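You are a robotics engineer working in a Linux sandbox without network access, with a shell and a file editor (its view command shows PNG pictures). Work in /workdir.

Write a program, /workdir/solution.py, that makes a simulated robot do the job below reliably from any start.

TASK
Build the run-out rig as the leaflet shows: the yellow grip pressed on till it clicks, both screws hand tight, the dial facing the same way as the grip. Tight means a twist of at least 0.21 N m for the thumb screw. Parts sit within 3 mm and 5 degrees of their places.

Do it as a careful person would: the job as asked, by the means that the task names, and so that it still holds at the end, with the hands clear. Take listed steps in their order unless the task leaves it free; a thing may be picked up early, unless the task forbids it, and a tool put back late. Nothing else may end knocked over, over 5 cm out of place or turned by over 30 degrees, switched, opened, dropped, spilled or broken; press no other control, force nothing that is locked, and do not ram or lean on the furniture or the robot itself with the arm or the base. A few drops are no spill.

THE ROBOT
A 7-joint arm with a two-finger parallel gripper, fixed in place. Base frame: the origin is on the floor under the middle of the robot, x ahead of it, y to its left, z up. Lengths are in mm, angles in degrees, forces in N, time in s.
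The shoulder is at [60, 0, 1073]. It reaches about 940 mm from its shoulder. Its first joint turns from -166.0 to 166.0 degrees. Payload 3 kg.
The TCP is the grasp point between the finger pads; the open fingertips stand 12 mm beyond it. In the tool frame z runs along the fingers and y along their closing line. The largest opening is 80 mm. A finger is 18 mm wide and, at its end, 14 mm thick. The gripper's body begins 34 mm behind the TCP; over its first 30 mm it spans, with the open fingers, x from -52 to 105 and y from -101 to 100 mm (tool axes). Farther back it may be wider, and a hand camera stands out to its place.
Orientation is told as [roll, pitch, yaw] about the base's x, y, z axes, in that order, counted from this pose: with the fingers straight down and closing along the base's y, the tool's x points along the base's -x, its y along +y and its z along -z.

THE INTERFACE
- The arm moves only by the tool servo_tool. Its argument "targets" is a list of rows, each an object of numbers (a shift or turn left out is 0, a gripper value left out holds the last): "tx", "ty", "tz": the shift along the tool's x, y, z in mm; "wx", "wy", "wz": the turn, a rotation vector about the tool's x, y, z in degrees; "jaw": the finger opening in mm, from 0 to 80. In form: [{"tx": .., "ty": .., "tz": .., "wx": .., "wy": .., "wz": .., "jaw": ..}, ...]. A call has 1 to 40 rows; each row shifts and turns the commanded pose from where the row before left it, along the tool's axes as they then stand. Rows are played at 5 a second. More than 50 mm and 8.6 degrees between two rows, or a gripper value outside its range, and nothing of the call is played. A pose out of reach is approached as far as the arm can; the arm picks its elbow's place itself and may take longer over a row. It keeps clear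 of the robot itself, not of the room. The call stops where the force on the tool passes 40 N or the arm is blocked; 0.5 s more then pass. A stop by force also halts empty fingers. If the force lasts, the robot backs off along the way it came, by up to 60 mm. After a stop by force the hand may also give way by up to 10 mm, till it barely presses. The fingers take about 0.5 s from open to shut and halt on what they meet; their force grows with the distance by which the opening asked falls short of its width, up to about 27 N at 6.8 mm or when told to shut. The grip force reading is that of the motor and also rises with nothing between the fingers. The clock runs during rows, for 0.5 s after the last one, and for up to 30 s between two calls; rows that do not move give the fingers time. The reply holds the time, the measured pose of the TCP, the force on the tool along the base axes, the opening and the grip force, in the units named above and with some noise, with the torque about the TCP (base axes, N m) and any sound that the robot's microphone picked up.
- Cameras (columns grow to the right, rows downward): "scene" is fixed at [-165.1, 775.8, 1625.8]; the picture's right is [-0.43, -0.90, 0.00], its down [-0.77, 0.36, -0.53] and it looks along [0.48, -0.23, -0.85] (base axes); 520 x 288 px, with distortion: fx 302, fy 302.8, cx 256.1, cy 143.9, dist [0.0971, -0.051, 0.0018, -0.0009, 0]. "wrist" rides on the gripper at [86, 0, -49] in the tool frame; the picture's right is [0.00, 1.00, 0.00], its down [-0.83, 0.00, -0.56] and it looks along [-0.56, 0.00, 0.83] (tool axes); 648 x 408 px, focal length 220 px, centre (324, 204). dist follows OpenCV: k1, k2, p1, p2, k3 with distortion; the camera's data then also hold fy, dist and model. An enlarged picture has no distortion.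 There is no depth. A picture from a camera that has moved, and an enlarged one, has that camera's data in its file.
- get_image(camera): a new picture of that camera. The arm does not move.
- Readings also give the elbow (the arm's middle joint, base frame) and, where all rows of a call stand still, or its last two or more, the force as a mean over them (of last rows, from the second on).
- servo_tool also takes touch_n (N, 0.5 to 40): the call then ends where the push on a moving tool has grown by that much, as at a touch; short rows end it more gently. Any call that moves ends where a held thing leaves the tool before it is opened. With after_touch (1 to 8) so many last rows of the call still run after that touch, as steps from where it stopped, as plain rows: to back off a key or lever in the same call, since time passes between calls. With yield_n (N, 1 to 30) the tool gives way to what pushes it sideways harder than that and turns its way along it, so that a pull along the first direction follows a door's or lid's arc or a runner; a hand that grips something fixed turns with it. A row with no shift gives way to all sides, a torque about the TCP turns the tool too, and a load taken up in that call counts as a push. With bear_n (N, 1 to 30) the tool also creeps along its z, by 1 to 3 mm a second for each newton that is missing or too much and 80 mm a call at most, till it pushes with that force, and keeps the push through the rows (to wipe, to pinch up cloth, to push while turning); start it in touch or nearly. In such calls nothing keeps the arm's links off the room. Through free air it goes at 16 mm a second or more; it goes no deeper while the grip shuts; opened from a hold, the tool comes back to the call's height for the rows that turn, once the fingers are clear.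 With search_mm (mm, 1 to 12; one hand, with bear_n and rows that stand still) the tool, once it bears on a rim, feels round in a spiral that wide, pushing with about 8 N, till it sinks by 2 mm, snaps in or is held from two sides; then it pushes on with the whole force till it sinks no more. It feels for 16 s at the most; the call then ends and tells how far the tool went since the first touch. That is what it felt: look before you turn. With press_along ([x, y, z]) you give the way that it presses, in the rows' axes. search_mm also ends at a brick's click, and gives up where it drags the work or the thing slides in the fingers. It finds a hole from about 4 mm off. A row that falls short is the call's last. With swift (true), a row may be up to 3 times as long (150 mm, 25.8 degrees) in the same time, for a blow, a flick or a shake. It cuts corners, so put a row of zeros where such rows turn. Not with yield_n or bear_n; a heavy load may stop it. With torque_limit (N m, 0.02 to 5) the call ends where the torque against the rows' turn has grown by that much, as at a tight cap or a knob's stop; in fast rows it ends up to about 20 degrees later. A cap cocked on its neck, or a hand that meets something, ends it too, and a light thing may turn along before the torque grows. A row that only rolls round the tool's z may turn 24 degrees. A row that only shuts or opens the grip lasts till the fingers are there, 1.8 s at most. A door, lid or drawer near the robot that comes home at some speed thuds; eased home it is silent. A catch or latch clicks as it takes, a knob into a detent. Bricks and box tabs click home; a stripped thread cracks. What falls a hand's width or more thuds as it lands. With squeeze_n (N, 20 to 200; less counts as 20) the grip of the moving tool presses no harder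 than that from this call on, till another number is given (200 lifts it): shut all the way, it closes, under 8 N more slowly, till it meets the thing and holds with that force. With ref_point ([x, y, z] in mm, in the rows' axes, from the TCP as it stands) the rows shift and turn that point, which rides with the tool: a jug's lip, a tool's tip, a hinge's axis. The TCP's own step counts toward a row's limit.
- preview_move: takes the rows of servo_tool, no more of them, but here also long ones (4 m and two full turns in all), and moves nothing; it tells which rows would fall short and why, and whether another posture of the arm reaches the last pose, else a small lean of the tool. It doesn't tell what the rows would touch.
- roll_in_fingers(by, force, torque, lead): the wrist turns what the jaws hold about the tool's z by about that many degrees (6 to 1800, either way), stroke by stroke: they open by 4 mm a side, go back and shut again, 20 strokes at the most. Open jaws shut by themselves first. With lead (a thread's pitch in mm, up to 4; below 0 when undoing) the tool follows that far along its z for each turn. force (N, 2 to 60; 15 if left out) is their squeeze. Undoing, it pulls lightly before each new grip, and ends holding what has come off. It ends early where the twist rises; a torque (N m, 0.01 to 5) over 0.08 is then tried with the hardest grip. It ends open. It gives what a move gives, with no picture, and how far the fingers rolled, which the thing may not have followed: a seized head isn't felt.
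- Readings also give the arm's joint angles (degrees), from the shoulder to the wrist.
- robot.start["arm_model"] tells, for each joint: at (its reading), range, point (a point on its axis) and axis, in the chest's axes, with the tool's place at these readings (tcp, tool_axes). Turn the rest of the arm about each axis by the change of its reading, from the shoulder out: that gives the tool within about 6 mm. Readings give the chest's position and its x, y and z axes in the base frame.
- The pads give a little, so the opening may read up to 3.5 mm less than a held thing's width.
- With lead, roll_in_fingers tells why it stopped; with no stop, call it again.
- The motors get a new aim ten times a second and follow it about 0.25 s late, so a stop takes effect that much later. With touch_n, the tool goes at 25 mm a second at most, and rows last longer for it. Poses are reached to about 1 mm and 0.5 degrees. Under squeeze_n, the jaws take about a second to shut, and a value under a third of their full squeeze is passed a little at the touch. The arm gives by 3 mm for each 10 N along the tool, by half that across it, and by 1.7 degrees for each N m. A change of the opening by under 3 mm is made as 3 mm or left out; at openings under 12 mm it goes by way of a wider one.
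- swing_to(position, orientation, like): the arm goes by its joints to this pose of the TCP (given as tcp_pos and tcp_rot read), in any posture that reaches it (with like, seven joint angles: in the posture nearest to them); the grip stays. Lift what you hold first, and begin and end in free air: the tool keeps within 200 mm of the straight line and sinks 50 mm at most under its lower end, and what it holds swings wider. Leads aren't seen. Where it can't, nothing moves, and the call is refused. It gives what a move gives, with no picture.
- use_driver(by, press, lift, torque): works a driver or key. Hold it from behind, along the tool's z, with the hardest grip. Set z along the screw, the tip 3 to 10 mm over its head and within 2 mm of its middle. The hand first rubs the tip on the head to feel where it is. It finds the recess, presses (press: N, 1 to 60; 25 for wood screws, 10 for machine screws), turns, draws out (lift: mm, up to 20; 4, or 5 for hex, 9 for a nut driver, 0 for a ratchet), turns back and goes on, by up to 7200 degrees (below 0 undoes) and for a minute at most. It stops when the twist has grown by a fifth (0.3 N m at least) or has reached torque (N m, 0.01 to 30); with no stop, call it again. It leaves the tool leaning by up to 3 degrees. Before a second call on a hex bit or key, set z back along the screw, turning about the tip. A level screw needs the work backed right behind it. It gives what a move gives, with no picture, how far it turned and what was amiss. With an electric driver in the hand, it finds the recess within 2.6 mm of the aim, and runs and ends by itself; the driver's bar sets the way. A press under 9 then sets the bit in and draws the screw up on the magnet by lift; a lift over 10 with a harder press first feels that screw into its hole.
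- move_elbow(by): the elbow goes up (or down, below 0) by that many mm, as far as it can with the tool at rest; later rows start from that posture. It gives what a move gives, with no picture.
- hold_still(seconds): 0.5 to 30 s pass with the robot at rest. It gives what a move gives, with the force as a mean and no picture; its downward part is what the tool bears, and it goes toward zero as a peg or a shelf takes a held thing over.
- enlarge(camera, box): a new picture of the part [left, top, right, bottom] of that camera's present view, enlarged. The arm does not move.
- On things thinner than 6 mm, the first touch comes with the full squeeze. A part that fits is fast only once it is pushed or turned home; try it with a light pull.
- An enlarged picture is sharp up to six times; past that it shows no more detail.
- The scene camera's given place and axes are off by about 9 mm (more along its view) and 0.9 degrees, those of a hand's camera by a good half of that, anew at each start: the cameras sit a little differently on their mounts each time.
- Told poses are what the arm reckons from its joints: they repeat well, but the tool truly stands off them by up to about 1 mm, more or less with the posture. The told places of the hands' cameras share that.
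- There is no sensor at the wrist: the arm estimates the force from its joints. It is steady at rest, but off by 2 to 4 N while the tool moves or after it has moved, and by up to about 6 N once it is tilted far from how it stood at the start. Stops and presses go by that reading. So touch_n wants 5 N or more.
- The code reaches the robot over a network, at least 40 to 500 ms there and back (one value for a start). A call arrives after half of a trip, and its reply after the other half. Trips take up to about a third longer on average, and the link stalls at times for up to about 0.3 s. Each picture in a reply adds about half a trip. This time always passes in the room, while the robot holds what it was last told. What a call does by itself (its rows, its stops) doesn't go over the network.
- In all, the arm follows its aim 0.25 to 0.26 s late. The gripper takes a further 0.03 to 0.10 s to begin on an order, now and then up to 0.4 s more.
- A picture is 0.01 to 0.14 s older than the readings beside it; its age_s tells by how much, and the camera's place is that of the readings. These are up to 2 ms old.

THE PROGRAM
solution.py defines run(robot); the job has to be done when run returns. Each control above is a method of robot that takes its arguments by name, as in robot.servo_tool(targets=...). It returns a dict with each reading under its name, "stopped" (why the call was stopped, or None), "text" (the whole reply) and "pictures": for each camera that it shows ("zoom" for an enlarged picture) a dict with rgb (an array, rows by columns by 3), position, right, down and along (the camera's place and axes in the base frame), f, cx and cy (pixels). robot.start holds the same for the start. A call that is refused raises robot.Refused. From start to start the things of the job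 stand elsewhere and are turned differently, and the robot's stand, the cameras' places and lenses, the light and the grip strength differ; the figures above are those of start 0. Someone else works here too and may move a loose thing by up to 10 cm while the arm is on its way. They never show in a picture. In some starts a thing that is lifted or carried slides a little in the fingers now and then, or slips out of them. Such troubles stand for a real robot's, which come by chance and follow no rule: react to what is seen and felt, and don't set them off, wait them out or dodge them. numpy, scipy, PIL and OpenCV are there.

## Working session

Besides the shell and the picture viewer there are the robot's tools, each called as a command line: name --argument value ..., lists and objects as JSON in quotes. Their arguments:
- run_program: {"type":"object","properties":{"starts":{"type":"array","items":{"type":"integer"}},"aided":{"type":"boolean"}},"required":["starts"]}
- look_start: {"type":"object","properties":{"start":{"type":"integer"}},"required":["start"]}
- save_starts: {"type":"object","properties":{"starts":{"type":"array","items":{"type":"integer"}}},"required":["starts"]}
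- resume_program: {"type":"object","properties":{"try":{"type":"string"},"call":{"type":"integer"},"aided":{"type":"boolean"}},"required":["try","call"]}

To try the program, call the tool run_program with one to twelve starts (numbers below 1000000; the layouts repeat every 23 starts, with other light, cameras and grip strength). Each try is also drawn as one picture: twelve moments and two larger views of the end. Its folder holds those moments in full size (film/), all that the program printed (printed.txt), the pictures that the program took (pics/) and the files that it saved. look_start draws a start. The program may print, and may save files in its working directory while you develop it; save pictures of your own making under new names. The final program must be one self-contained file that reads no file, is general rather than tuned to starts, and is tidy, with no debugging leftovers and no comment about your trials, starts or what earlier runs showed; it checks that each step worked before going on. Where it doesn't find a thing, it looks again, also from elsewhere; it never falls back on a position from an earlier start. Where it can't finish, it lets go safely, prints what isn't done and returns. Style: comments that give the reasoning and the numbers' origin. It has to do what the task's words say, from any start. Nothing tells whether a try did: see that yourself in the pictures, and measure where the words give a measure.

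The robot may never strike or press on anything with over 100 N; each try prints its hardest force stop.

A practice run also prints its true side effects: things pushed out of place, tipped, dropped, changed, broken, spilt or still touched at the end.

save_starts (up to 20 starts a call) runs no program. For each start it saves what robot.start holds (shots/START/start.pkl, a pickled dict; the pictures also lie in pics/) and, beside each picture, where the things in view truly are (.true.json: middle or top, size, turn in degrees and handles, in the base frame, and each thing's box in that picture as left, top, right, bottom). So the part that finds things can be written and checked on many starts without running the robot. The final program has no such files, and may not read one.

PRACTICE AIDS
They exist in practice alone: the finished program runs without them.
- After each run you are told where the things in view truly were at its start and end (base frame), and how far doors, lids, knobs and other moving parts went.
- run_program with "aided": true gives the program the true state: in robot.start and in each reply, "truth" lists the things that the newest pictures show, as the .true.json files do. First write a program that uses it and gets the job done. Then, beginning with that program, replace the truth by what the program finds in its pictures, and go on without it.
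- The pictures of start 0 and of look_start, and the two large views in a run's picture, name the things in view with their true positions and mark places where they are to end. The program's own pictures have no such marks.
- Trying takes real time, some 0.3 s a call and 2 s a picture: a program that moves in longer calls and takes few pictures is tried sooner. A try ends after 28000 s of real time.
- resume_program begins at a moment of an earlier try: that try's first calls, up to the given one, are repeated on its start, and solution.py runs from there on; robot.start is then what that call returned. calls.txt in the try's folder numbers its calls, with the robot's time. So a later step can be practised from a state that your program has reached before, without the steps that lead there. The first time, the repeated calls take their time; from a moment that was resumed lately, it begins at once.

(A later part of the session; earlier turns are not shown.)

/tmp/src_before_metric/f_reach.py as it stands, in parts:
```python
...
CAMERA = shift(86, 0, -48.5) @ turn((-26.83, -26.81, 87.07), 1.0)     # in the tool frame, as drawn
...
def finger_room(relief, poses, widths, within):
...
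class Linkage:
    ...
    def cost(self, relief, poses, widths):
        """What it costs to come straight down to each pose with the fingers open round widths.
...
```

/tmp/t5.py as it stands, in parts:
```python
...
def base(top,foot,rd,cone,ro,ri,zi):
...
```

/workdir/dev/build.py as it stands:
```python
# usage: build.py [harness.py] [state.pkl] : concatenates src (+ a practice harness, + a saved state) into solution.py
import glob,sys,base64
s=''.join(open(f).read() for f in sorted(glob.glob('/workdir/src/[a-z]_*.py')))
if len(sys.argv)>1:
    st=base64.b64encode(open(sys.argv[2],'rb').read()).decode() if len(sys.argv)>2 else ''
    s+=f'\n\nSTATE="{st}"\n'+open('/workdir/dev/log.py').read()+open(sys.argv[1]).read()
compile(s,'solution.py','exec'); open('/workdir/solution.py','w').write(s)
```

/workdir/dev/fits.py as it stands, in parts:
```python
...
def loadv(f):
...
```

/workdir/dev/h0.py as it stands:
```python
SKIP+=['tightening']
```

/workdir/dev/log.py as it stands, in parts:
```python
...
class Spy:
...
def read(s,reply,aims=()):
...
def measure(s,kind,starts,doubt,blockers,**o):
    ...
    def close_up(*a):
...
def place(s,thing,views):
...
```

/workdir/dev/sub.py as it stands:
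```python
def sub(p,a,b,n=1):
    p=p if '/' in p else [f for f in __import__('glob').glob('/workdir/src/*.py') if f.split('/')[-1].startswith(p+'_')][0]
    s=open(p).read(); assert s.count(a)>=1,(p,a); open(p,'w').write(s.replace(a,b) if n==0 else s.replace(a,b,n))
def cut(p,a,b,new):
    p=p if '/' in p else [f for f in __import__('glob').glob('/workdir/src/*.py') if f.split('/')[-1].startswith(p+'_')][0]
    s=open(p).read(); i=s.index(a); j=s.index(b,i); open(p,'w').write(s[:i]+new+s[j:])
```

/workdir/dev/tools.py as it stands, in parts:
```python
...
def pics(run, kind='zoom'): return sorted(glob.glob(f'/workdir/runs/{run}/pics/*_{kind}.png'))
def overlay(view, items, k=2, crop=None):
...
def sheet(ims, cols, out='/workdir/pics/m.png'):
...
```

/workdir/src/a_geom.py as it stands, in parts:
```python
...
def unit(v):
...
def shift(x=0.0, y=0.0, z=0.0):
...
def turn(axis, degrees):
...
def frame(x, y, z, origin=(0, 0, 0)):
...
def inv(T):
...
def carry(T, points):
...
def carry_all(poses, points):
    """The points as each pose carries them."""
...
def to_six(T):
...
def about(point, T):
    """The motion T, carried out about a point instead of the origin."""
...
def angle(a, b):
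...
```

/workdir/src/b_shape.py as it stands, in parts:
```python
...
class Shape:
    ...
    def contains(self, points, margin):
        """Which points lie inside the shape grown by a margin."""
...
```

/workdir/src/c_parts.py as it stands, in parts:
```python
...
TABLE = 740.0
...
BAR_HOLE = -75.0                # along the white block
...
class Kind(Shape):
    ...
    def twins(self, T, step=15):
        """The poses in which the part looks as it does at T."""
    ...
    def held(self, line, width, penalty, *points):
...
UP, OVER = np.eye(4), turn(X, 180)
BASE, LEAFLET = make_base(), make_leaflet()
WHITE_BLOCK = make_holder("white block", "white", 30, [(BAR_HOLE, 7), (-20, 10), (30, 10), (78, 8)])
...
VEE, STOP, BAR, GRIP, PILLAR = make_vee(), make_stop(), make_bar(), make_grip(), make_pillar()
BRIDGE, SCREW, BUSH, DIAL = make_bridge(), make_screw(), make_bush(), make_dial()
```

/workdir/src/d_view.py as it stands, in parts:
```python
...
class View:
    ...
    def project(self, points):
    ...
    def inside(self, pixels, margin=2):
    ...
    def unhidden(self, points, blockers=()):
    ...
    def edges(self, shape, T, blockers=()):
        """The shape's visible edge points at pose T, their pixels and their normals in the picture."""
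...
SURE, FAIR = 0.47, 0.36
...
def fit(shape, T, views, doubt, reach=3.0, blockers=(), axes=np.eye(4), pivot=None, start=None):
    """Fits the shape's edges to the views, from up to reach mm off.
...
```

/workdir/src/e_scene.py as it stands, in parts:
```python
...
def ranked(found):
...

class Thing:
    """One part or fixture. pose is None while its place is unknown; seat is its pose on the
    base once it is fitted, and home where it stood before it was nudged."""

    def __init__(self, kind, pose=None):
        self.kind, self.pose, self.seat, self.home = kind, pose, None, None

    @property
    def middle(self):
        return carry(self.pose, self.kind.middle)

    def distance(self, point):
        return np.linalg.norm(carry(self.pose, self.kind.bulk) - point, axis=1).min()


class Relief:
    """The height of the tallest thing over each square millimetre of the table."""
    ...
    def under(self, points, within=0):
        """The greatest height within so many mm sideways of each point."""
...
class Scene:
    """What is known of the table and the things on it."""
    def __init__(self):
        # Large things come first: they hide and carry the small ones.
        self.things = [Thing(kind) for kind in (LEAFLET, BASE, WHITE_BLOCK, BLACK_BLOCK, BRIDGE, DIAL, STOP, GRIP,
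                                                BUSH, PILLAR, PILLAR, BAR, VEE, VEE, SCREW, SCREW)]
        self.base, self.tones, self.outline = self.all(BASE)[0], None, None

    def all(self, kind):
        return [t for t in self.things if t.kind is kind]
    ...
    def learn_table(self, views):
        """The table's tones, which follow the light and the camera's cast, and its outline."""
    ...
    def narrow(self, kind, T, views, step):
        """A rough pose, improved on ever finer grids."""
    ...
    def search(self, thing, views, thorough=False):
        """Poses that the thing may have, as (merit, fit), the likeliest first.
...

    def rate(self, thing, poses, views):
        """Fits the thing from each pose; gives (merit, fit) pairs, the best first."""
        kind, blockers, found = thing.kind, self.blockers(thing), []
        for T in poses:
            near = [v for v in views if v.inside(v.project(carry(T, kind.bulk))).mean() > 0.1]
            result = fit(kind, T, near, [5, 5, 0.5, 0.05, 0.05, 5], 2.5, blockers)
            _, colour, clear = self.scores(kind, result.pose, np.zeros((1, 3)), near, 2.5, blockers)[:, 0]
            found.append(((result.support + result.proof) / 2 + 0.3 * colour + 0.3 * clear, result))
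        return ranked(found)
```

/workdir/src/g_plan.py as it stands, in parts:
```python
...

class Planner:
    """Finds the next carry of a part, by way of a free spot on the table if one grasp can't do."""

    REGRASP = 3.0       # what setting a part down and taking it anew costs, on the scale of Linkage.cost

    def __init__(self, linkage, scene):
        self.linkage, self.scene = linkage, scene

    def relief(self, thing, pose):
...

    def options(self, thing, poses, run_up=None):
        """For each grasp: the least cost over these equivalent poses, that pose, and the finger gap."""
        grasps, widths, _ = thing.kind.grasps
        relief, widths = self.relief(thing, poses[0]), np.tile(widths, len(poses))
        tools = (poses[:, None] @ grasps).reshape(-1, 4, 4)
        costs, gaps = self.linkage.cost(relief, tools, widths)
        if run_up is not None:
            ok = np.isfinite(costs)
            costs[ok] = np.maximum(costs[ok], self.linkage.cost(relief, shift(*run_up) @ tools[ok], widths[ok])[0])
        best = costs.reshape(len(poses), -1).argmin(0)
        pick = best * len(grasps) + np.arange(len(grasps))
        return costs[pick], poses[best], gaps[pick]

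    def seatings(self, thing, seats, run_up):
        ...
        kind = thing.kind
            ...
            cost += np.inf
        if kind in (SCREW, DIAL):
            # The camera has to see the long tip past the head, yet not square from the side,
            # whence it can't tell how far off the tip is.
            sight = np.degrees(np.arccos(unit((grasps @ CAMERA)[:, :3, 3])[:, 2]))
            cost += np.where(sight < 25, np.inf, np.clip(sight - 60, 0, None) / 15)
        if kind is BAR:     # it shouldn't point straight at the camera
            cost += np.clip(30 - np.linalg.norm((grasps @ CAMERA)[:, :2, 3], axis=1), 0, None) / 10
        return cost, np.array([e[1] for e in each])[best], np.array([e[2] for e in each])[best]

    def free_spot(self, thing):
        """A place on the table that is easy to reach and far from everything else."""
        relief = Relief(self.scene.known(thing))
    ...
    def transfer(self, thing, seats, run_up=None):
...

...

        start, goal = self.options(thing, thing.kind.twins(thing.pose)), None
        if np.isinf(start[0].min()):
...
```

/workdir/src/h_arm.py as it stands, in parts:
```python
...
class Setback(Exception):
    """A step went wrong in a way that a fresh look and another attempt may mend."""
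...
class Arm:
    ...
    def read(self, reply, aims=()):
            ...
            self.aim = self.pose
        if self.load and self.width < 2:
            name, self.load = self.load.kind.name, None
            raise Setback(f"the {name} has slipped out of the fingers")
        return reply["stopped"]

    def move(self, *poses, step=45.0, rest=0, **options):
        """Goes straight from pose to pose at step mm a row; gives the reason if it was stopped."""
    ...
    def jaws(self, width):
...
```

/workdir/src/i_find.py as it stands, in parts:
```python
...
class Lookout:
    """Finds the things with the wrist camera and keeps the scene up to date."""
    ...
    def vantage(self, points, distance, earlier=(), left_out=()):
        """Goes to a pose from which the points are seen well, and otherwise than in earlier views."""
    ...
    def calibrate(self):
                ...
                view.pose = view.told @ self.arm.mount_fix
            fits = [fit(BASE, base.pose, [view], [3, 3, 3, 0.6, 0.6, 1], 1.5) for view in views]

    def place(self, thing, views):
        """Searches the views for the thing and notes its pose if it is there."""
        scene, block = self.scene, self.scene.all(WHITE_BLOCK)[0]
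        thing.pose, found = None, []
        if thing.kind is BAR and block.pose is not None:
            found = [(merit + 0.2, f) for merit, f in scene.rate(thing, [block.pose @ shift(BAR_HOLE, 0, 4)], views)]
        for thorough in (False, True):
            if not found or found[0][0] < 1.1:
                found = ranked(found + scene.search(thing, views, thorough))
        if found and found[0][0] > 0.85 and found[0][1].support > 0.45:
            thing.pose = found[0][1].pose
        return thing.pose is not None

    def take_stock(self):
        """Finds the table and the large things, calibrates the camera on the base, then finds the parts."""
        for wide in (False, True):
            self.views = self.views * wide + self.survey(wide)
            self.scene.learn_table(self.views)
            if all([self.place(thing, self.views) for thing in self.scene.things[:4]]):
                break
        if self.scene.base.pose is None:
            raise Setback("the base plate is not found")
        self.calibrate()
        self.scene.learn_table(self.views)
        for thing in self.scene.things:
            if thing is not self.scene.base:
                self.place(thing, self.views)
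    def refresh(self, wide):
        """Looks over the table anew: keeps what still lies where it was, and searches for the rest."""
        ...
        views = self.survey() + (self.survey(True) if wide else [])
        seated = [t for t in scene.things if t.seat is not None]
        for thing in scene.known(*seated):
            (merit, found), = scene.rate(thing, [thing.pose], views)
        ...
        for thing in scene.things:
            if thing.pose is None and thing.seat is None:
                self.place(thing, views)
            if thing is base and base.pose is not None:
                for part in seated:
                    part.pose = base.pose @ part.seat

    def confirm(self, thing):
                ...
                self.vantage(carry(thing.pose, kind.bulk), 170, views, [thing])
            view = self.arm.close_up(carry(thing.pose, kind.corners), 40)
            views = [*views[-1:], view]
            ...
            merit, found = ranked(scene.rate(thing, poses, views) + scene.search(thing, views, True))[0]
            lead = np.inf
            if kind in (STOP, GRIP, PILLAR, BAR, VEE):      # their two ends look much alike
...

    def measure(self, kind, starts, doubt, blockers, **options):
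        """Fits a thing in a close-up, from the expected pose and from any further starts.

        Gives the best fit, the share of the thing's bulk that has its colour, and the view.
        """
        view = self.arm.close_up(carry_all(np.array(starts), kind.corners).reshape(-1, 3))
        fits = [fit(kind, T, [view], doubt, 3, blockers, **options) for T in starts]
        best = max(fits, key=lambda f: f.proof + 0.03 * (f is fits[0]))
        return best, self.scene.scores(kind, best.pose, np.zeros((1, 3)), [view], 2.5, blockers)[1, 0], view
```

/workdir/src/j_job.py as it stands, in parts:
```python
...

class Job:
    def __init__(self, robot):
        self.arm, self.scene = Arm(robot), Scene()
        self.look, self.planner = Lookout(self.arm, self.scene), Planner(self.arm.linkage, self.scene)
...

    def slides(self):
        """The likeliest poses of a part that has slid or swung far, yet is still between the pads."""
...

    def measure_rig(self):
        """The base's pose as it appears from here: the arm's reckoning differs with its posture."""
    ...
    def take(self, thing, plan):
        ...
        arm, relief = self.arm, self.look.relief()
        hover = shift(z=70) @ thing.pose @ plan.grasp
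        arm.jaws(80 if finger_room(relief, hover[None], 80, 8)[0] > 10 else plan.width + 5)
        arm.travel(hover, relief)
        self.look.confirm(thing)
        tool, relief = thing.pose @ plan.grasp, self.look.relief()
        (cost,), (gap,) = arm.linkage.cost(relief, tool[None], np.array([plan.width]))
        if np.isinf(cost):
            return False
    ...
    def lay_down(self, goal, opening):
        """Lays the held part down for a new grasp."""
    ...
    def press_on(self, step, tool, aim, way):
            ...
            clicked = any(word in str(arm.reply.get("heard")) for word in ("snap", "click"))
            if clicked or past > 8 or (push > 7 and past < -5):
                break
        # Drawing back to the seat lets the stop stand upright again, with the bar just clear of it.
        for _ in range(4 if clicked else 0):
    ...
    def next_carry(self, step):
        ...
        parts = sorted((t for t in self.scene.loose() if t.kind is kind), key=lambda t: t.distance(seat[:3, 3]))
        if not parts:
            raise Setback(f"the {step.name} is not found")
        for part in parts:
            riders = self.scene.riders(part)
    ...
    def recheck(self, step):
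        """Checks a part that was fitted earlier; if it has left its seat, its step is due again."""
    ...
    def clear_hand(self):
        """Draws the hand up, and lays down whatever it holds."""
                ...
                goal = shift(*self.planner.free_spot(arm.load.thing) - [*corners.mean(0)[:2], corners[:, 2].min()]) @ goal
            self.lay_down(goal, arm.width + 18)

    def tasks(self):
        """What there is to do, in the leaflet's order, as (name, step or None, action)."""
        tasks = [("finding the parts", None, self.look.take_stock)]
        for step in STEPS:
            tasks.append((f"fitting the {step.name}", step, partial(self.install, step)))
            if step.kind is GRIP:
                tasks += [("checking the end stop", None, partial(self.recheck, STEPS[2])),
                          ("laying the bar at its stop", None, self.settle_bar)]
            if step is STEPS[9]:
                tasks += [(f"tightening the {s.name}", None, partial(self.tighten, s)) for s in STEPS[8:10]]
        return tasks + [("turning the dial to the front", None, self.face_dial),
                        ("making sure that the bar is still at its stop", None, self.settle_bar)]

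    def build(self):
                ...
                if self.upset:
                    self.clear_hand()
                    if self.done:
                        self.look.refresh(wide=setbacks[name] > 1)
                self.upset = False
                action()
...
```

```bash
cd /workdir; grep -h "next_carry" runs/025_start3[38]/log.txt | sed 's/  */ /g' | cut -c1-160; grep -h SAVED runs/025_start33/log.txt; cat dev/drops.py dev/plan.py
```

```text
[28] next_carry rear vee block vee block cost 0.0 final True w 40 rel 58.0 tilts 0 0 goal [545.5 508.6 760.3] cpu 0.5
[52] next_carry front vee block vee block cost 0.0 final True w 40 rel 58.0 tilts 0 0 goal [501.4 565.5 760.3] cpu 0.5
[76] next_carry end stop end stop cost 0.0 final True w 30 rel 48.0 tilts 0 0 goal [563.8 484.9 760.3] cpu 0.5
[100] next_carry test bar test bar cost 4.9 final True w 12 rel 30.0 tilts 72 18 goal [557.1 493.6 786.8] cpu 0.7
[128] next_carry grip white block cost 2.5 final False w 56 rel 66.0 tilts 27 27 goal [347.2 701.1 741.1] cpu 10.2
[141] next_carry grip grip cost 6.3 final False w 30 rel 48.0 tilts 36 54 goal [734.4 322.8 797.5] cpu 5.4
[161] next_carry grip grip cost 0.3 final True w 30 rel 48.0 tilts 9 9 goal [476.9 597.1 786.8] cpu 0.4
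[202] next_carry grip grip cost 6.1 final False w 30 rel 48.0 tilts 36 54 goal [734.1 322. 797.3] cpu 5.0
[222] next_carry grip grip cost 0.2 final True w 30 rel 48.0 tilts 9 9 goal [476.9 597.1 786.8] cpu 0.5
[266] next_carry first pillar pillar cost 0.4 final True w 18 rel 36.0 tilts 18 18 goal [479.9 503.4 754.3] cpu 0.8
[290] next_carry second pillar pillar cost 0.7 final True w 18 rel 36.0 tilts 27 27 goal [566.9 570.7 754.3] cpu 0.8
[316] next_carry bridge bridge cost 0.5 final True w 26 rel 44.0 tilts 9 9 goal [523.4 537. 806.3] cpu 0.4
[340] next_carry first screw thumb screw cost 3.3 final True w 28 rel 46.0 tilts 28 54 goal [479.9 503.4 754.3] cpu 0.7
[343] next_carry first screw thumb screw cost 3.6 final True w 28 rel 46.0 tilts 19 63 goal [479.9 503.4 754.3] cpu 1.6
[368] next_carry second screw thumb screw cost 1.7 final True w 28 rel 46.0 tilts 37 45 goal [566.9 570.7 754.3] cpu 0.7
[400] next_carry second screw thumb screw cost 1.6 final True w 28 rel 46.0 tilts 37 45 goal [566.9 570.7 754.3] cpu 0.6
[465] next_carry bush bush cost 0.4 final True w 22 rel 40.0 tilts 0 0 goal [523.4 537. 807.3] cpu 0.5
[490] next_carry dial dial cost 9.7 final False w 56 rel 74.0 tilts 0 0 goal [480. 262. 750.] cpu 5.1
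[520] next_carry dial black block cost 0.0 final False w 56 rel 74.0 tilts 0 0 goal [687.9 299.7 740.1] cpu 10.1
[533] next_carry dial dial cost 7.9 final False w 56 rel 74.0 tilts 0 0 goal [143.2 631.3 750. ] cpu 5.1
[585] next_carry dial dial cost 7.7 final False w 56 rel 74.0 tilts 0 0 goal [143.2 631.3 750. ] cpu 5.2
[602] next_carry dial dial cost 4.4 final True w 56 rel 74.0 tilts 36 54 goal [523.4 537. 793.3] cpu 5.4
[70] next_carry rear vee block vee block cost 1.1 final True w 40 rel 58.0 tilts 9 9 goal [286.1 326.7 760.3] cpu 0.4
[94] next_carry front vee block vee block cost 0.1 final True w 40 rel 58.0 tilts 9 9 goal [340. 374.6 760.3] cpu 0.4
[118] next_carry end stop end stop cost 0.3 final True w 30 rel 48.0 tilts 18 18 goal [263.7 306.8 760.3] cpu 0.5
[142] next_carry test bar test bar cost 2.9 final True w 12 rel 30.0 tilts 72 18 goal [271.9 314.1 786.8] cpu 0.5
[170] next_carry grip pillar cost 0.0 final False w 18 rel 36.0 tilts 0 0 goal [-20. 625. 740.] cpu 6.5
[187] next_carry grip grip cost 4.9 final False w 30 rel 48.0 tilts 45 45 goal [614.9 214.8 798.1] cpu 4.7
[204] next_carry grip grip cost 0.0 final True w 30 rel 48.0 tilts 0 0 goal [369.9 401.1 786.8] cpu 0.4
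[253] next_carry first pillar pillar cost 0.3 final True w 18 rel 36.0 tilts 18 18 goal [276.5 391.8 754.3] cpu 0.6
[277] next_carry second pillar pillar cost 0.1 final True w 18 rel 36.0 tilts 9 9 goal [349.6 309.5 754.3] cpu 0.7
[301] next_carry bridge bridge cost 1.5 final True w 26 rel 44.0 tilts 0 0 goal [313.1 350.7 806.3] cpu 0.4
[325] next_carry first screw thumb screw cost 4.8 final False w 28 rel 46.0 tilts 8 8 goal [ 24.2 630.7 742.9] cpu 1.4
[342] next_carry first screw thumb screw cost 1.4 final True w 28 rel 46.0 tilts 37 45 goal [276.5 391.8 754.3] cpu 0.6
[367] next_carry second screw thumb screw cost 3.1 final True w 28 rel 46.0 tilts 10 72 goal [349.6 309.5 754.3] cpu 0.5
[432] next_carry bush bush cost 0.4 final True w 22 rel 40.0 tilts 0 0 goal [313.1 350.7 807.3] cpu 0.4
[460] next_carry dial dial cost 6.5 final False w 56 rel 74.0 tilts 0 0 goal [-72.6 618.3 750. ] cpu 4.6
[477] next_carry dial dial cost 3.3 final True w 56 rel 74.0 tilts 45 45 goal [313.1 350.7 793.3] cpu 3.5
[28] SAVED t00 real 184 cpu 76
[52] SAVED t01 real 247 cpu 79
[76] SAVED t02 real 302 cpu 81
[100] SAVED t03 real 363 cpu 84
[128] SAVED t04 real 438 cpu 87
[260] SAVED t05 real 804 cpu 120
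[263] SAVED t06 real 809 cpu 120
[266] SAVED t07 real 813 cpu 121
[290] SAVED t08 real 864 cpu 123
[316] SAVED t09 real 918 cpu 127
[340] SAVED t10 real 977 cpu 129
[368] SAVED t11 real 1051 cpu 134
[425] SAVED t12 real 1234 cpu 165
[445] SAVED t13 real 1603 cpu 166
[465] SAVED t14 real 1941 cpu 167
[490] SAVED t15 real 1989 cpu 170
[627] SAVED t16 real 2337 cpu 235
[646] SAVED t17 real 2401 cpu 237
[650] SAVED t18 real 2405 cpu 238
# can every kind be picked from every rest (after a drop) and brought to its seat?
exec(open('/workdir/dev/tools.py').read())
class R: start=pickle.load(open('/workdir/shots/0/start.pkl','rb')); Refused=Exception
def tilt(T): return round(angle(T[:3,2],-Z))
rng=np.random.default_rng(int(sys.argv[1]))
for a in sys.argv[1:]:
    run=RUNS[int(a)]; job=Job(R); sc=job.scene
    d=pickle.load(open(f'/workdir/dev/scenes/scene_{run}.pkl','rb')); sc.tones,sc.outline,fix=d[-3:]
    for t,(n,p) in zip(sc.things,d): t.pose=p
    B=sc.base.pose
    for step in STEPS:
        th=[t for t in sc.all(step.kind) if t.seat is None][0]; others=[t for t in sc.all(step.kind) if t.seat is None][1:]
        if not others:
          for i,rest in enumerate(step.kind.rests):
            th.pose=shift(*job.planner.free_spot(th))@turn(Z,rng.uniform(0,360))@rest; o=f'{run[9:]} {step.name} rest{i}:'
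            for k in range(6):
                try: t2,tr=job.next_carry(step)
                except Setback as e: o+=' NONE'; break
                o+=f' {"" if t2.kind is step.kind else t2.kind.name}{tilt(t2.pose@tr.grasp)}>{tilt(tr.goal@tr.grasp)}({tr.cost:.1f})'; t2.pose=tr.goal
                if t2.kind is BAR and not tr.final: t2.pose=shift(z=-5)@t2.pose
                if tr.final: break
            print(o,flush=True)
        th.pose=B@step.seat; th.seat=step.seat
exec(open('/workdir/dev/tools.py').read())
import time
class R: start=pickle.load(open('/workdir/shots/0/start.pkl','rb')); Refused=Exception
def tilt(T): return round(angle(T[:3,2],-Z))
for run in [RUNS[int(a)] for a in sys.argv[1:]]:
    job=Job(R); sc=job.scene
    try: job.arm.linkage=job.planner.linkage=Linkage(pickle.load(open(f'/workdir/shots/{int(run[9:])%23}/start.pkl','rb')))
    except Exception as e: print(e)
    d=pickle.load(open(f'/workdir/dev/scenes/scene_{run}.pkl','rb')); sc.tones,sc.outline,fix=d[-3:]
    for t,(n,p) in zip(sc.things,d): t.pose=p
    B=sc.base.pose; out=[]; t0=time.time()
    for step in STEPS:
        o=step.name.split()[-1][:4]
        for k in range(6):
            try: th,tr=job.next_carry(step)
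            except Setback as e:
                o+=' NONE'; th=[t for t in sc.all(step.kind) if t.seat is None][0]; th.pose=B@step.seat; break
            o+=f' {"" if th.kind is step.kind else th.kind.name}{tilt(th.pose@tr.grasp)}>{tilt(tr.goal@tr.grasp)}({tr.cost:.1f})'; mv=tr.goal@inv(th.pose)
            for r in sc.riders(th): r.pose=mv@r.pose
            if th.kind in HOLDERS: o+=f'{to_six(inv(th.pose)@tr.goal)}'
            th.pose=tr.goal
            if tr.final: break
        th.seat=inv(B)@th.pose; job.fitted[step]=th
        if ' 0>0(0' not in o and ' 0>0(1' not in o: out.append(o)
        if step.kind is GRIP:
            g=job.planner.twist(th,[T @ shift(z=9) @ turn(Y, a) @ TOOL_DOWN for T in GRIP.twins(UP) for a in range(0, 360, 10)],30,(0,0))
            if g is None or tilt(th.pose@g): out.append(f'SETTLE {g is not None and tilt(th.pose@g)}')
        if step is STEPS[9]:
            for s in STEPS[8:10]:
                if job.planner.twist(job.fitted[s],[shift(z=85) @ turn(Z, a) @ TOOL_DOWN for a in range(0, 360, 20)],28,(-110,110)) is None: out.append('NO TIGHTEN')
        if step.kind is DIAL:
            sw=-heading(th.seat[:3,0]); gs=[shift(0, -4, 78) @ turn(Z, a) @ TOOL_DOWN for a in (90, -90)]
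            out.append(f'turn {sw:.0f} '+str([job.planner.twist(th,gs,56,(0,sw*k)) is not None for k in (1,.5,0)]))
    print(run[9:],round(time.time()-t0),'|'.join(out),flush=True)
```

```bash
cd /workdir; python3 - <<'E'
import glob,re
for f in sorted(glob.glob('runs/02*/log.txt')):
    L=open(f).read().split('\n'); tg=None; last=None; base=None
    for i,l in enumerate(L):
        m=re.search(r' t ([\d.]+) p \[([^\]]*)\]',l)
        if m: last=(float(m[1]),[float(x) for x in m[2].split(',')])
        if re.match(r'\[\d+\]\s+grip ',l): tg=last
        m=re.search(r'place base \(\[([^\]]*)\]',l)
        if m: base=[float(x) for x in m[1].split(',')]
        if 'slipped out' in l and tg:
            d=lambda a,b:round(((a[0]-b[0])**2+(a[1]-b[1])**2)**.5)
            print(f[5:16],l[:60],'dt',round(last[0]-tg[0],1),'from pick',d(last[1],tg[1]),'to base',base and d(last[1],base),'z',last[1][2]-740)
E
```

```text
022_start1/ [114] SETBACK the test bar has slipped out of the fingers dt 4.8 from pick 133 to base None z 117.79999999999995
022_start9/ [61] SETBACK the vee block has slipped out of the fingers dt 1.7 from pick 1 to base None z 63.0
022_start9/ [90] SETBACK the vee block has slipped out of the fingers dt 5.0 from pick 229 to base None z 91.89999999999998
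022_start9/ [362] SETBACK the bridge has slipped out of the fingers dt 3.5 from pick 47 to base None z 74.0
024_start35 [44] SETBACK the vee block has slipped out of the fingers dt 4.3 from pick 115 to base None z 82.29999999999995
024_start35 [433] SETBACK the bush has slipped out of the fingers dt 3.0 from pick 0 to base None z 69.10000000000002
024_start46 [317] SETBACK the pillar has slipped out of the fingers dt 4.2 from pick 210 to base None z 97.60000000000002
024_start46 [488] SETBACK the bush has slipped out of the fingers dt 5.4 from pick 122 to base None z 105.39999999999998
025_start33 [381] SETBACK the thumb screw has slipped out of the fingers dt 1.3 from pick 0 to base 385 z 51.799999999999955
025_start33 [501] SETBACK the dial has slipped out of the fingers dt 3.5 from pick 42 to base 235 z 87.10000000000002
025_start33 [544] SETBACK the dial has slipped out of the fingers dt 3.4 from pick 84 to base 178 z 100.5
025_start37 [38] SETBACK the vee block has slipped out of the fingers dt 9.8 from pick 115 to base 32 z 78.10000000000002
025_start37 [329] SETBACK the vee block has slipped out of the fingers dt 17.7 from pick 1 to base 244 z 56.39999999999998
```

```bash
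cd /workdir; python3 dev/mont.py pics/m.png 2 1 runs/025_start37/o070.jpg runs/025_start37/o134.jpg runs/025_start37/o198.jpg runs/025_start37/o326.jpg
```

```text
(no output)
```

View /workdir/pics/m.png

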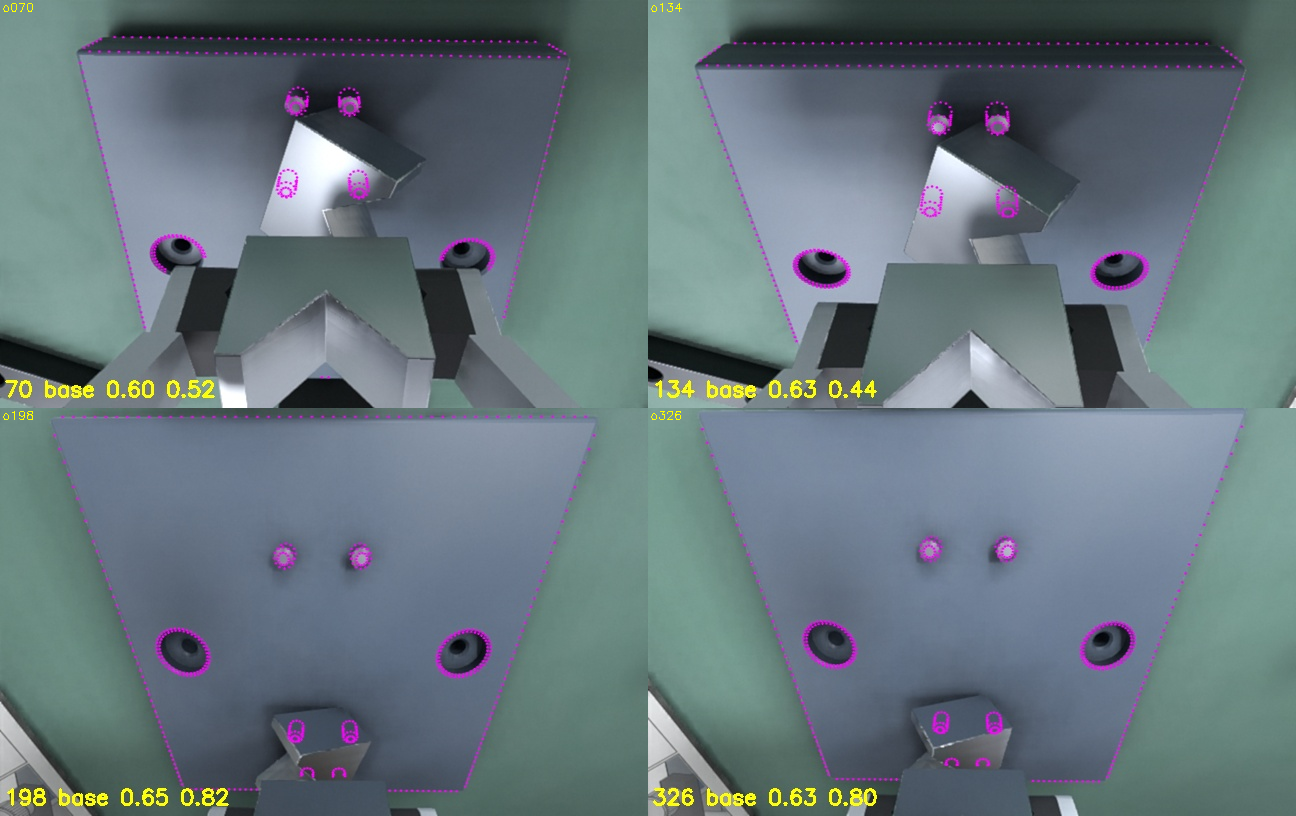

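```bash
cd /workdir; cp -r src /tmp/src_ctx6; python3 - <<'E'
exec(open('dev/sub.py').read())
# ---- things
cut('e','class Thing:','    @property\n    def middle','''class Thing:
    """One part or fixture. pose is None while its place is unknown; seat is its pose on the base
    once it is fitted, home where it stood before a nudge, and last where it was last held."""

    def __init__(self, kind, pose=None):
        self.kind, self.pose, self.seat, self.home, self.last = kind, pose, None, None, None

''')
sub('e','''    def distance(self, point):''','''    @property
    def askew(self):
        """Whether it leans on something, instead of lying in one of its own ways."""
        ups = self.kind.twins(self.pose, 4)[:, 2, :3]
        return max((ups @ rest[2, :3]).max() for rest in self.kind.rests) < np.cos(np.radians(6))

    def distance(self, point):''')
sub('e','''        self.base, self.tones, self.outline = self.all(BASE)[0], None, None
''','''        self.base, self.tones, self.outline = self.all(BASE)[0], None, None
        self.height_doubt = 6.0     # of things on the table, till the camera is calibrated
''')
cut('e','    def rate(self','        return ranked(found)','''    def tumbled(self, thing, views, spot, reach):
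        """Like search, for a part that may lean in any attitude on what is within reach mm of a spot."""
        kind, relief, dice = thing.kind, Relief(self.known(thing)), np.random.default_rng(len(views))
        skin, step = kind.skin(4), np.clip(kind.radius / 7, 4.5, 8)

        def best_place(T, reach, step):
            """The part in the attitude of T, lowered onto the likeliest place round T."""
            grid = np.mgrid[-reach:reach + 1:step, -reach:reach + 1:step, 0:1].reshape(3, -1).T
            points = carry(T, skin)
            grid[:, 2] = (relief.under(points + grid[:, None]) - points[:, 2]).max(1)
            level = np.median(grid[:, 2]) * Z
            scores = [1, 0.3, 0] @ self.scores(kind, shift(*level) @ T, grid - level, views, step)
            return scores.max(), shift(*grid[scores.argmax()]) @ T

        turns = Rotation.from_quat(dice.normal(size=(1200 if kind.period else 600, 4))).as_matrix()
        poses = [frame(*R.T, spot) @ shift(*-kind.middle) for R in turns if kind is not BRIDGE or R[2, 2] > 0]
        found = ranked(best_place(T, reach, step) for T in poses)[:16]
        for spread, keep in ((8, 10), (4, 6), (2, 6)):
            reach, step = 1.5 * step, max(0.6 * step, 1.5)
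            found = ranked(ranked(best_place(about(carry(T, kind.middle), turn(wobble, spread)) @ T, reach, step)
                                  for wobble in [0 * Z, *dice.normal(size=(24, 3))])[0] for _, T in found)[:keep]
        return self.rate(thing, [T for _, T in found], views, free=True)

    def rate(self, thing, poses, views, free=False):
        """Fits the thing from each pose; gives (merit, fit) pairs, the best first.

        Unless it is free or askew, it keeps the height and the tilt at which it rests.
        """
        kind, blockers, found = thing.kind, self.blockers(thing), []
        for T in poses:
            bulk = carry(T, kind.bulk)
            framed = {view: view.inside(view.project(bulk)) for view in views}
            near = [view for view in views if framed[view].mean() > 0.1]
            doubt = [3, 5, 5] if free or Thing(kind, T).askew else [self.height_doubt, 0.05, 0.05]
            result = fit(kind, T, near, [5, 5, *doubt, 5], 2.5, blockers)
            _, colour, clear = self.scores(kind, result.pose, np.zeros((1, 3)), near, 2.5, blockers)[:, 0]
            # A pose that is mostly hidden is borne out by a few chance edges.
            bare = max([view.unhidden(bulk[framed[view]], blockers).mean() for view in near], default=0)
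            found.append((((result.support + result.proof) / 2 + 0.3 * colour + 0.3 * clear) * min(1, bare / 0.4), result))
''')
# ---- arm
sub('h','''        if self.load and self.width < 2:
            name, self.load = self.load.kind.name, None
            raise Setback(f"the {name} has slipped out of the fingers")
''','''        if self.load:
            thing = self.load.thing
            thing.last = carry(self.pose @ self.load.pose, thing.kind.middle)
            if self.width < 2:
                self.load = None
                raise Setback(f"the {thing.kind.name} has slipped out of the fingers")
''')
# ---- planner
sub('g','''class Planner:''','''def levelled(tools):
    """The tool poses, with closing lines that slope by 17 to 40 degrees turned to a slope of 12."""
    line, out = tools[:, :3, 1], tools.copy()
    slope = np.degrees(np.arcsin(np.clip(line[:, 2:], -1, 1)))
    excess = np.where((np.abs(slope) > 17) & (np.abs(slope) < 40), slope - 12 * np.sign(slope), 0)
    out[:, :3, :3] = Rotation.from_rotvec(excess * unit(np.cross(Z, line)), degrees=True).as_matrix() @ tools[:, :3, :3]
    return out


class Planner:''')
cut('g','    def options(self','        if run_up is not None:','''    def approaches(self, relief, tools, widths, askew):
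        """Costs, finger gaps and tool poses for these grasps.

        A part that lies askew is met by fingers that are more level and open wider; they square it as they shut.
        """
        if not askew:
            return (*self.linkage.cost(relief, tools, widths), tools)
        tools, extras = levelled(tools), np.array([0, 4, 8])
        costs, gaps = np.transpose([self.linkage.cost(relief, tools, np.minimum(widths + 2 * extra, 70))
                                    for extra in extras], (1, 2, 0))
        best = np.arange(len(tools)), (costs + 0.1 * extras).argmin(1)
        return costs[best], (gaps + extras)[best], tools

    def options(self, thing, poses, run_up=None, askew=False):
        """For each grasp: the least cost over these equivalent poses, that pose, and the finger gap."""
        grasps, widths, _ = thing.kind.grasps
        relief, widths = self.relief(thing, poses[0]), np.tile(widths, len(poses))
        costs, gaps, tools = self.approaches(relief, (poses[:, None] @ grasps).reshape(-1, 4, 4), widths, askew)
''')
sub('g','self.options(thing, thing.kind.twins(thing.pose)), None','self.options(thing, thing.kind.twins(thing.pose), askew=thing.askew), None')
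sub('g','''        if kind in (SCREW, DIAL):
            # The camera has to see the long tip past the head, yet not square from the side,
            # whence it can't tell how far off the tip is.
            sight = np.degrees(np.arccos(unit((grasps @ CAMERA)[:, :3, 3])[:, 2]))
            cost += np.where(sight < 25, np.inf, np.clip(sight - 60, 0, None) / 15)
''','''        sight = np.degrees(np.arccos(unit((grasps @ CAMERA)[:, :3, 3])[:, 2]))
        if kind in (SCREW, DIAL):
            # The camera has to see the long tip past the head, yet not square from the side,
            # whence it can't tell how far off the tip is.
            cost += np.where(sight < 25, np.inf, np.clip(sight - 60, 0, None) / 15)
        if kind is GRIP:    # seen along its axis, it doesn't show how it is tilted
            cost += np.clip(np.abs(sight - 90) - 65, 0, None) / 8
''')
# ---- lookout
sub('i','''            fits = [fit(BASE, base.pose, [view], [3, 3, 3, 0.6, 0.6, 1], 1.5) for view in views]
''','''            fits = [fit(BASE, base.pose, [view], [3, 3, 3, 0.6, 0.6, 1], 1.5) for view in views]
        self.scene.height_doubt = 0.5
''')
cut('i','    def place(self','    def take_stock','''    def place(self, thing, views):
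        """Searches the views for the thing and notes its pose if it is there; gives the merit of that, or 0."""
        scene, block = self.scene, self.scene.all(WHITE_BLOCK)[0]
        thing.pose, found = None, []
        if thing.kind is BAR and block.pose is not None:
            found = [(merit + 0.2, f) for merit, f in scene.rate(thing, [block.pose @ shift(BAR_HOLE, 0, 4)], views)]
        for thorough in (False, True):
            if not found or found[0][0] < 1.1:
                found = ranked(found + scene.search(thing, views, thorough))
        if not found or found[0][0] < 0.85 or found[0][1].support < 0.45:
            return 0
        thing.pose = found[0][1].pose
        return found[0][0]

    def hunt(self, thing, reach):
        """Looks closely from three sides at where a part was last held: it may have fallen onto others."""
        scene, views, spot = self.scene, [], np.r_[thing.last[:2], TABLE + 30]
        area = spot + np.mgrid[-1:2, -1:2, 0:2].reshape(3, -1).T * (reach, reach, 30)
        for _ in range(3):
            self.vantage(area, 130 + 2 * reach, views, scene.things)
            views.append(self.arm.close_up(area, thing.kind.radius))
        _, found = ranked(scene.search(thing, views, True) + scene.tumbled(thing, views, spot, reach))[0]
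        if found.proof > (FAIR if thing.pose is None else SURE):
            thing.pose = found.pose

''')
sub('i','''            if thing.pose is None and thing.seat is None:
                self.place(thing, views)
            if thing is base and base.pose is not None:
                for part in seated:
                    part.pose = base.pose @ part.seat
''','''            if thing.pose is None and thing.seat is None and self.place(thing, views) < 1.1:
                doubtful.append(thing)
            if thing is base and base.pose is not None:
                for part in seated:
                    part.pose = base.pose @ part.seat
        for thing in doubtful:
            if thing.last is not None:
                self.hunt(thing, 100 if wide else 60)
''')
sub('i','''        seated = [t for t in scene.things if t.seat is not None]
''','''        seated, doubtful = [t for t in scene.things if t.seat is not None], []
''')
cut('i','            view = self.arm.close_up(carry(thing.pose, kind.corners), 40)','            lead = np.inf','''            view = self.arm.close_up(carry_all(np.array([first, thing.pose]), kind.corners).reshape(-1, 3), 40)
            views = [*views[-1:], view]
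            # It may have been moved, or lie in another way than it seemed to from afar.
            known = scene.rate(thing, [thing.pose, scene.narrow(kind, thing.pose, views, 5)] + [first] * bool(attempt), views)
            rivals = scene.search(thing, views, True)
            if known[0][1].proof > SURE:
                rivals = [(merit, f) for merit, f in rivals if thing.distance(carry(f.pose, kind.middle)) < 20]
            merit, found = ranked(known + rivals)[0]
            if attempt == 1 and found.proof < SURE and thing.last is not None:
                merit, found = ranked([(merit + 0.05, found)] + scene.tumbled(thing, views, thing.middle, 25))[0]
''')
cut('i','    def measure(self','        best = max(fits','''    def measure(self, kind, starts, doubt, blockers, **options):
        """Fits a thing in a close-up, from the expected pose and from any further starts.

        Gives the best fit, the share of the thing's bulk that has its colour, and the view.
        """
        view = self.arm.close_up(carry_all(np.array(starts), kind.corners).reshape(-1, 3))
        fits = [fit(kind, starts[0], [view], doubt, 3, blockers, start=T, **options) for T in starts]
''')
# ---- job
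cut('j','    def slides(self):','    def measure_rig','''    def slide(self, fitting):
        """The likeliest pose of a part that has slid or swung far, yet is still between the pads."""
        arm, kind, fits = self.arm, self.arm.load.kind, []
        now, tcp = arm.pose @ arm.load.pose, arm.pose[:3, 3]
        view = arm.close_up(carry(now, kind.corners), 30)
        offsets = np.mgrid[-36:37:2, 0:1, -36:37:2].reshape(3, -1).T @ arm.pose[:3, :3].T
        poses = [about(tcp, turn(arm.pose[:3, 1], swing)) @ now for swing in range(-60, 61, 4)]
        scores = np.array([([1, 0.3, 0] @ self.scene.scores(kind, T, offsets, [view], 1.5))
                           * kind.contains(carry(inv(T), tcp - offsets), 4) for T in poses])
        scores -= 1e-3 * np.linalg.norm(offsets, axis=1)
        for _ in range(8):
            k, i = np.unravel_index(scores.argmax(), scores.shape)
            scores[max(k - 1, 0):k + 2, np.linalg.norm(offsets - offsets[i], axis=1) < 5] = 0
            fits.append(fit(kind, shift(*offsets[i]) @ poses[k], [view], **fitting))
        return max(fits, key=lambda f: f.proof).pose

    def measure_load(self):
        """Measures how the part sits in the fingers, between which it may have slid or swung."""
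        arm, load = self.arm, self.arm.load
        now, tcp = arm.pose @ load.pose, arm.pose[:3, 3]
        fitting = dict(doubt=[1.5, 0.4, 1.5, 0.7, 2.5, 0.7], blockers=self.scene.blockers(), axes=arm.pose, pivot=tcp)
        starts = [shift(z=slide) @ about(tcp, turn(arm.pose[:3, 1], swing)) @ now
                  for slide, swing in [(0, 0), (-4, 0), (-8, 0), (4, 0), (0, 4), (0, -4)]]
        found = self.look.measure(load.kind, starts, **fitting)[0]
        if found.proof < 0.62:
            far = self.look.measure(load.kind, [self.slide(fitting)], **fitting)[0]
            found = far if far.proof > max(0.5, found.proof + 0.04) else found
        # The bar may point at the camera and show few clean edges, but its vees forgive much.
        seen = found.proof > FAIR or (load.kind is BAR and found.support > 0.45)
        if not seen or abs(arm.width - load.width) > 2:
            raise Setback(f"the {load.kind.name} has shifted in the fingers")
        load.pose = inv(arm.pose) @ found.pose

''')
sub('j','''        hover = shift(z=70) @ thing.pose @ plan.grasp
''','''        hover = shift(z=70) @ levelled(np.array([thing.pose @ plan.grasp]))[0]
''')
sub('j','''        tool, relief = thing.pose @ plan.grasp, self.look.relief()
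        (cost,), (gap,) = arm.linkage.cost(relief, tool[None], np.array([plan.width]))
''','''        relief = self.look.relief()
        (cost,), (gap,), (tool,) = self.planner.approaches(relief, np.array([thing.pose @ plan.grasp]),
                                                           np.array([plan.width]), thing.askew)
''')
sub('j','''            if clicked or past > 8 or (push > 7 and past < -5):
                break
''','''            if clicked or past > 7 or (push > 7 and past < -5):
                break
        if past > 7 and not clicked:
            arm.move(shift(*-step.marks[0] * way) @ aim, step=5)
            raise Setback("the grip does not click")
''')
sub('j','''        if not parts:
            raise Setback(f"the {step.name} is not found")
''','''        # One that was dropped may be lying in the seat.
        if not parts or any(t.pose is None and t.last is not None for t in self.scene.all(kind)):
            raise Setback(f"a {kind.name} is not found")
''')
sub('j','''            self.lay_down(goal, arm.width + 18)
''','''            self.lay_down(goal, arm.width + 18)
        elif arm.width < 70 and finger_room(self.look.relief(), arm.pose[None], 80, 8)[0] > 10:
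            arm.jaws(80)

    def recover(self, step, wide):
        """Clears the hand and looks anew after a setback. At the rig, it may have upset what the step builds on."""
        at_rig = self.base.pose is not None and self.base.distance(self.arm.pose[:3, 3]) < 140
        self.clear_hand()
        if self.done:
            self.look.refresh(wide)
        for earlier in list(self.fitted) if step and at_rig else []:
            if earlier.kind in BUILDS_ON.get(step.kind, ()):
                self.recheck(earlier)
''')
sub('j','''                    self.clear_hand()
                    if self.done:
                        self.look.refresh(wide=setbacks[name] > 1)
''','''                    self.recover(step, wide=setbacks[name] > 1)
''')
sub('j','''

class Job:''','''BUILDS_ON = {BAR: (STOP,), GRIP: (STOP, BAR), PILLAR: (PILLAR,), BRIDGE: (PILLAR,), SCREW: (BRIDGE,), DIAL: (BUSH,)}


class Job:''')
E
sed -n '/^STEPS/,/^class Job/p' src/j_job.py; python3 dev/build.py dev/h0.py; ls runs/025_start37/pics | grep zoom.png | tr '\n' ' '; sed -n 1,30p runs/025_start38/log.txt | grep -v '\. '
```

```text
STEPS = [Step("rear vee block", VEE, shift(0, VEE_Y[0], PLATE), 9),
         Step("front vee block", VEE, shift(0, VEE_Y[1], PLATE), 9),
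         Step("end stop", STOP, shift(0, STOP_Y, PLATE), 9),
         Step("test bar", BAR, shift(0, BAR_BUTT - 3, BAR_AXIS) @ FACING_FRONT, 8, 18),
         Step("grip", GRIP, shift(0, BAR_BUTT - 134, BAR_AXIS) @ FACING_FRONT, 14, 18),
         Step("first pillar", PILLAR, shift(POST_X, POST_Y, PILLAR_FOOT), 6),
         Step("second pillar", PILLAR, shift(-POST_X, POST_Y, PILLAR_FOOT), 6),
         Step("bridge", BRIDGE, shift(0, POST_Y, BRIDGE_TOP - 12), 7),
         Step("first screw", SCREW, shift(POST_X, POST_Y, PILLAR_FOOT), 59, 64),
         Step("second screw", SCREW, shift(-POST_X, POST_Y, PILLAR_FOOT), 59, 64),
         Step("bush", BUSH, shift(0, POST_Y, BRIDGE_TOP - 11), 11),
         Step("dial", DIAL, shift(0, POST_Y, BRIDGE_TOP + 12 - 37), 23, 37)]
BUILDS_ON = {BAR: (STOP,), GRIP: (STOP, BAR), PILLAR: (PILLAR,), BRIDGE: (PILLAR,), SCREW: (BRIDGE,), DIAL: (BUSH,)}


class Job:
002_zoom.png 005_zoom.png 007_zoom.png 011_zoom.png 014_zoom.png 016_zoom.png 019_zoom.png 021_zoom.png 024_zoom.png 027_zoom.png 030_zoom.png 033_zoom.png 035_zoom.png 040_zoom.png 056_zoom.png 058_zoom.png 062_zoom.png 064_zoom.png 067_zoom.png 069_zoom.png 071_zoom.png 074_zoom.png 078_zoom.png 089_zoom.png 090_zoom.png 094_zoom.png 104_zoom.png 106_zoom.png 109_zoom.png 111_zoom.png 114_zoom.png 116_zoom.png 118_zoom.png 120_zoom.png 124_zoom.png 127_zoom.png 129_zoom.png 133_zoom.png 135_zoom.png 137_zoom.png 139_zoom.png 142_zoom.png 144_zoom.png 147_zoom.png 151_zoom.png 161_zoom.png 162_zoom.png 166_zoom.png 175_zoom.png 177_zoom.png 181_zoom.png 183_zoom.png 185_zoom.png 187_zoom.png 189_zoom.png 191_zoom.png 195_zoom.png 198_zoom.png 200_zoom.png 203_zoom.png 205_zoom.png 208_zoom.png 210_zoom.png 212_zoom.png 214_zoom.png 217_zoom.png 221_zoom.png 230_zoom.png 231_zoom.png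 236_zoom.png 244_zoom.png 246_zoom.png 249_zoom.png 252_zoom.png 254_zoom.png 256_zoom.png 258_zoom.png 260_zoom.png 263_zoom.png 266_zoom.png 269_zoom.png 272_zoom.png 274_zoom.png 276_zoom.png 278_zoom.png 280_zoom.png 282_zoom.png 285_zoom.png 289_zoom.png 298_zoom.png 299_zoom.png 304_zoom.png 312_zoom.png 314_zoom.png 317_zoom.png 320_zoom.png 322_zoom.png 324_zoom.png 326_zoom.png 328_zoom.png 331_zoom.png 334_zoom.png 336_zoom.png 340_zoom.png 342_zoom.png 344_zoom.png 346_zoom.png 348_zoom.png 350_zoom.png 353_zoom.png 356_zoom.png 366_zoom.png 367_zoom.png [0] ===== finding the parts
[18]   place leaflet ([530.0, 632.0, 871.0], [-0.0, 0.0, 1.0], '1.16 0.69')
[18]   place base NOT FOUND
[18]   place white block ([428.0, 621.0, 775.0], [0.0, -0.0, 1.0], '0.84 0.31')
[18]   place black block ([600.0, 227.0, 758.0], [-0.0, -0.0, 1.0], '0.96 0.43')
[42]   place leaflet NOT FOUND
```

```bash
cd /workdir; python3 - <<'E'
exec(open('dev/sub.py').read())
sub('e','''        """Whether it leans on something, instead of lying in one of its own ways."""''','''        """Whether it leans on something, instead of standing upright or lying in one of its own ways."""''')
sub('e','for rest in self.kind.rests) < np.cos','for rest in [UP, *self.kind.rests]) < np.cos')
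E
cat > /tmp/tum.py <<'E'
exec(open('/workdir/dev/fits.py').read())
import time
run='025_start37'
d=pickle.load(open(f'/workdir/runs/{run}/t00.pkl','rb')); sc=Scene(); sc.tones,sc.outline=d['tones'],d['outline']; sc.height_doubt=.5
for t,(p,s) in zip(sc.things,d['things']): t.pose=p
a,b=sc.all(VEE); a.pose=b.pose=None
V=[]
for n in (70,198):
    v,k,T,bl=loadv(f'/workdir/runs/{run}/v{n:03d}.pkl'); v.blockers+=[bl[-1]]; V.append(v)
t0=time.time(); r=sc.tumbled(a,V,np.array([549.9,438.4,770]),60); print(time.time()-t0)
for m,f in r: print(round(m,2),round(f.proof,2),f.count,carry(f.pose,VEE.middle),f.pose[2,:3])
sheet([overlay(v,[(VEE,r[0][1].pose)],1) for v in V],2)
E
OMP_NUM_THREADS=1 python3 /tmp/tum.py
```

```text
33.5717670917511
1.16 0.8 269 [552.08 444.9  778.16] [ 0.   -0.83  0.55]
0.88 0.49 292 [552.07 444.85 778.  ] [ 0.01  0.83 -0.56]
0.8 0.34 264 [547.18 446.24 787.15] [ 0.87 -0.49  0.06]
0.79 0.38 233 [539.12 448.67 788.05] [ 0.8  -0.39 -0.44]
0.75 0.31 250 [550.38 448.08 786.24] [ 0.63 -0.66  0.41]
0.75 0.33 230 [543.2  442.04 785.5 ] [ 0.91  0.06 -0.4 ]
```

```bash
cd /workdir; cat > /tmp/first.py <<'E'
exec(open('/workdir/dev/tools.py').read())
class A: pass
for run in sys.argv[1:]:
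    V=[load(f) for f in pics(run)[:8]]
    d=pickle.load(open(f'/workdir/runs/{run}/t00.pkl','rb'))
    for hd in (0.5,6):
        sc=Scene(); sc.height_doubt=hd; lk=Lookout(None,sc); sc.learn_table(V); o=[]
        for t,(p,s) in list(zip(sc.things,d['things']))[:4]:
            m=lk.place(t,V); o.append(f'{t.kind.name} {m:.2f} '+(str((t.middle-carry(p,t.kind.middle)).round())+f' {angle(t.pose[:3,0],p[:3,0]):.0f}' if m else ''))
        print(run,hd,to_six(d['fix'])[:3].round(),' | '.join(o),flush=True)
E
OMP_NUM_THREADS=1 python3 /tmp/first.py 025_start38 025_start33 025_start39
```

```text
025_start38 0.5 [ -1.   2. -14.] leaflet 1.14 [ 3.  1. -3.] 1 | base 0.89 [ 1. -0.  0.] 0 | white block 0.00  | black block 0.00 
025_start38 6 [ -1.   2. -14.] leaflet 1.12 [-666.  200.   -0.] 92 | base 1.07 [ 2. -1. -8.] 0 | white block 1.29 [  2.   2. -18.] 0 | black block 0.00 
025_start33 0.5 [-1.  5.  4.] leaflet 1.33 [-332.  723.    1.] 90 | base 1.38 [-2. -5.  4.] 0 | white block 1.33 [ 1. -5.  4.] 0 | black block 1.42 [-4. -6.  4.] 0
025_start33 6 [-1.  5.  4.] leaflet 1.39 [-331.  716.    8.] 90 | base 1.38 [-2. -5.  5.] 0 | white block 1.39 [ 0. -6.  6.] 0 | black block 1.44 [-4. -6.  5.] 0
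025_start39 0.5 [-3.  3. -1.] leaflet 1.43 [-3. -1.  1.] 1 | base 1.43 [-2.  0. -1.] 1 | white block 1.49 [-2.  0. -0.] 2 | black block 1.51 [-1.  1.  0.] 1
025_start39 6 [-3.  3. -1.] leaflet 1.42 [-3. -1.  2.] 1 | base 1.43 [-2.  0. -1.] 1 | white block 1.49 [-2.  0. -0.] 2 | black block 1.51 [-1.  1. -0.] 1
```

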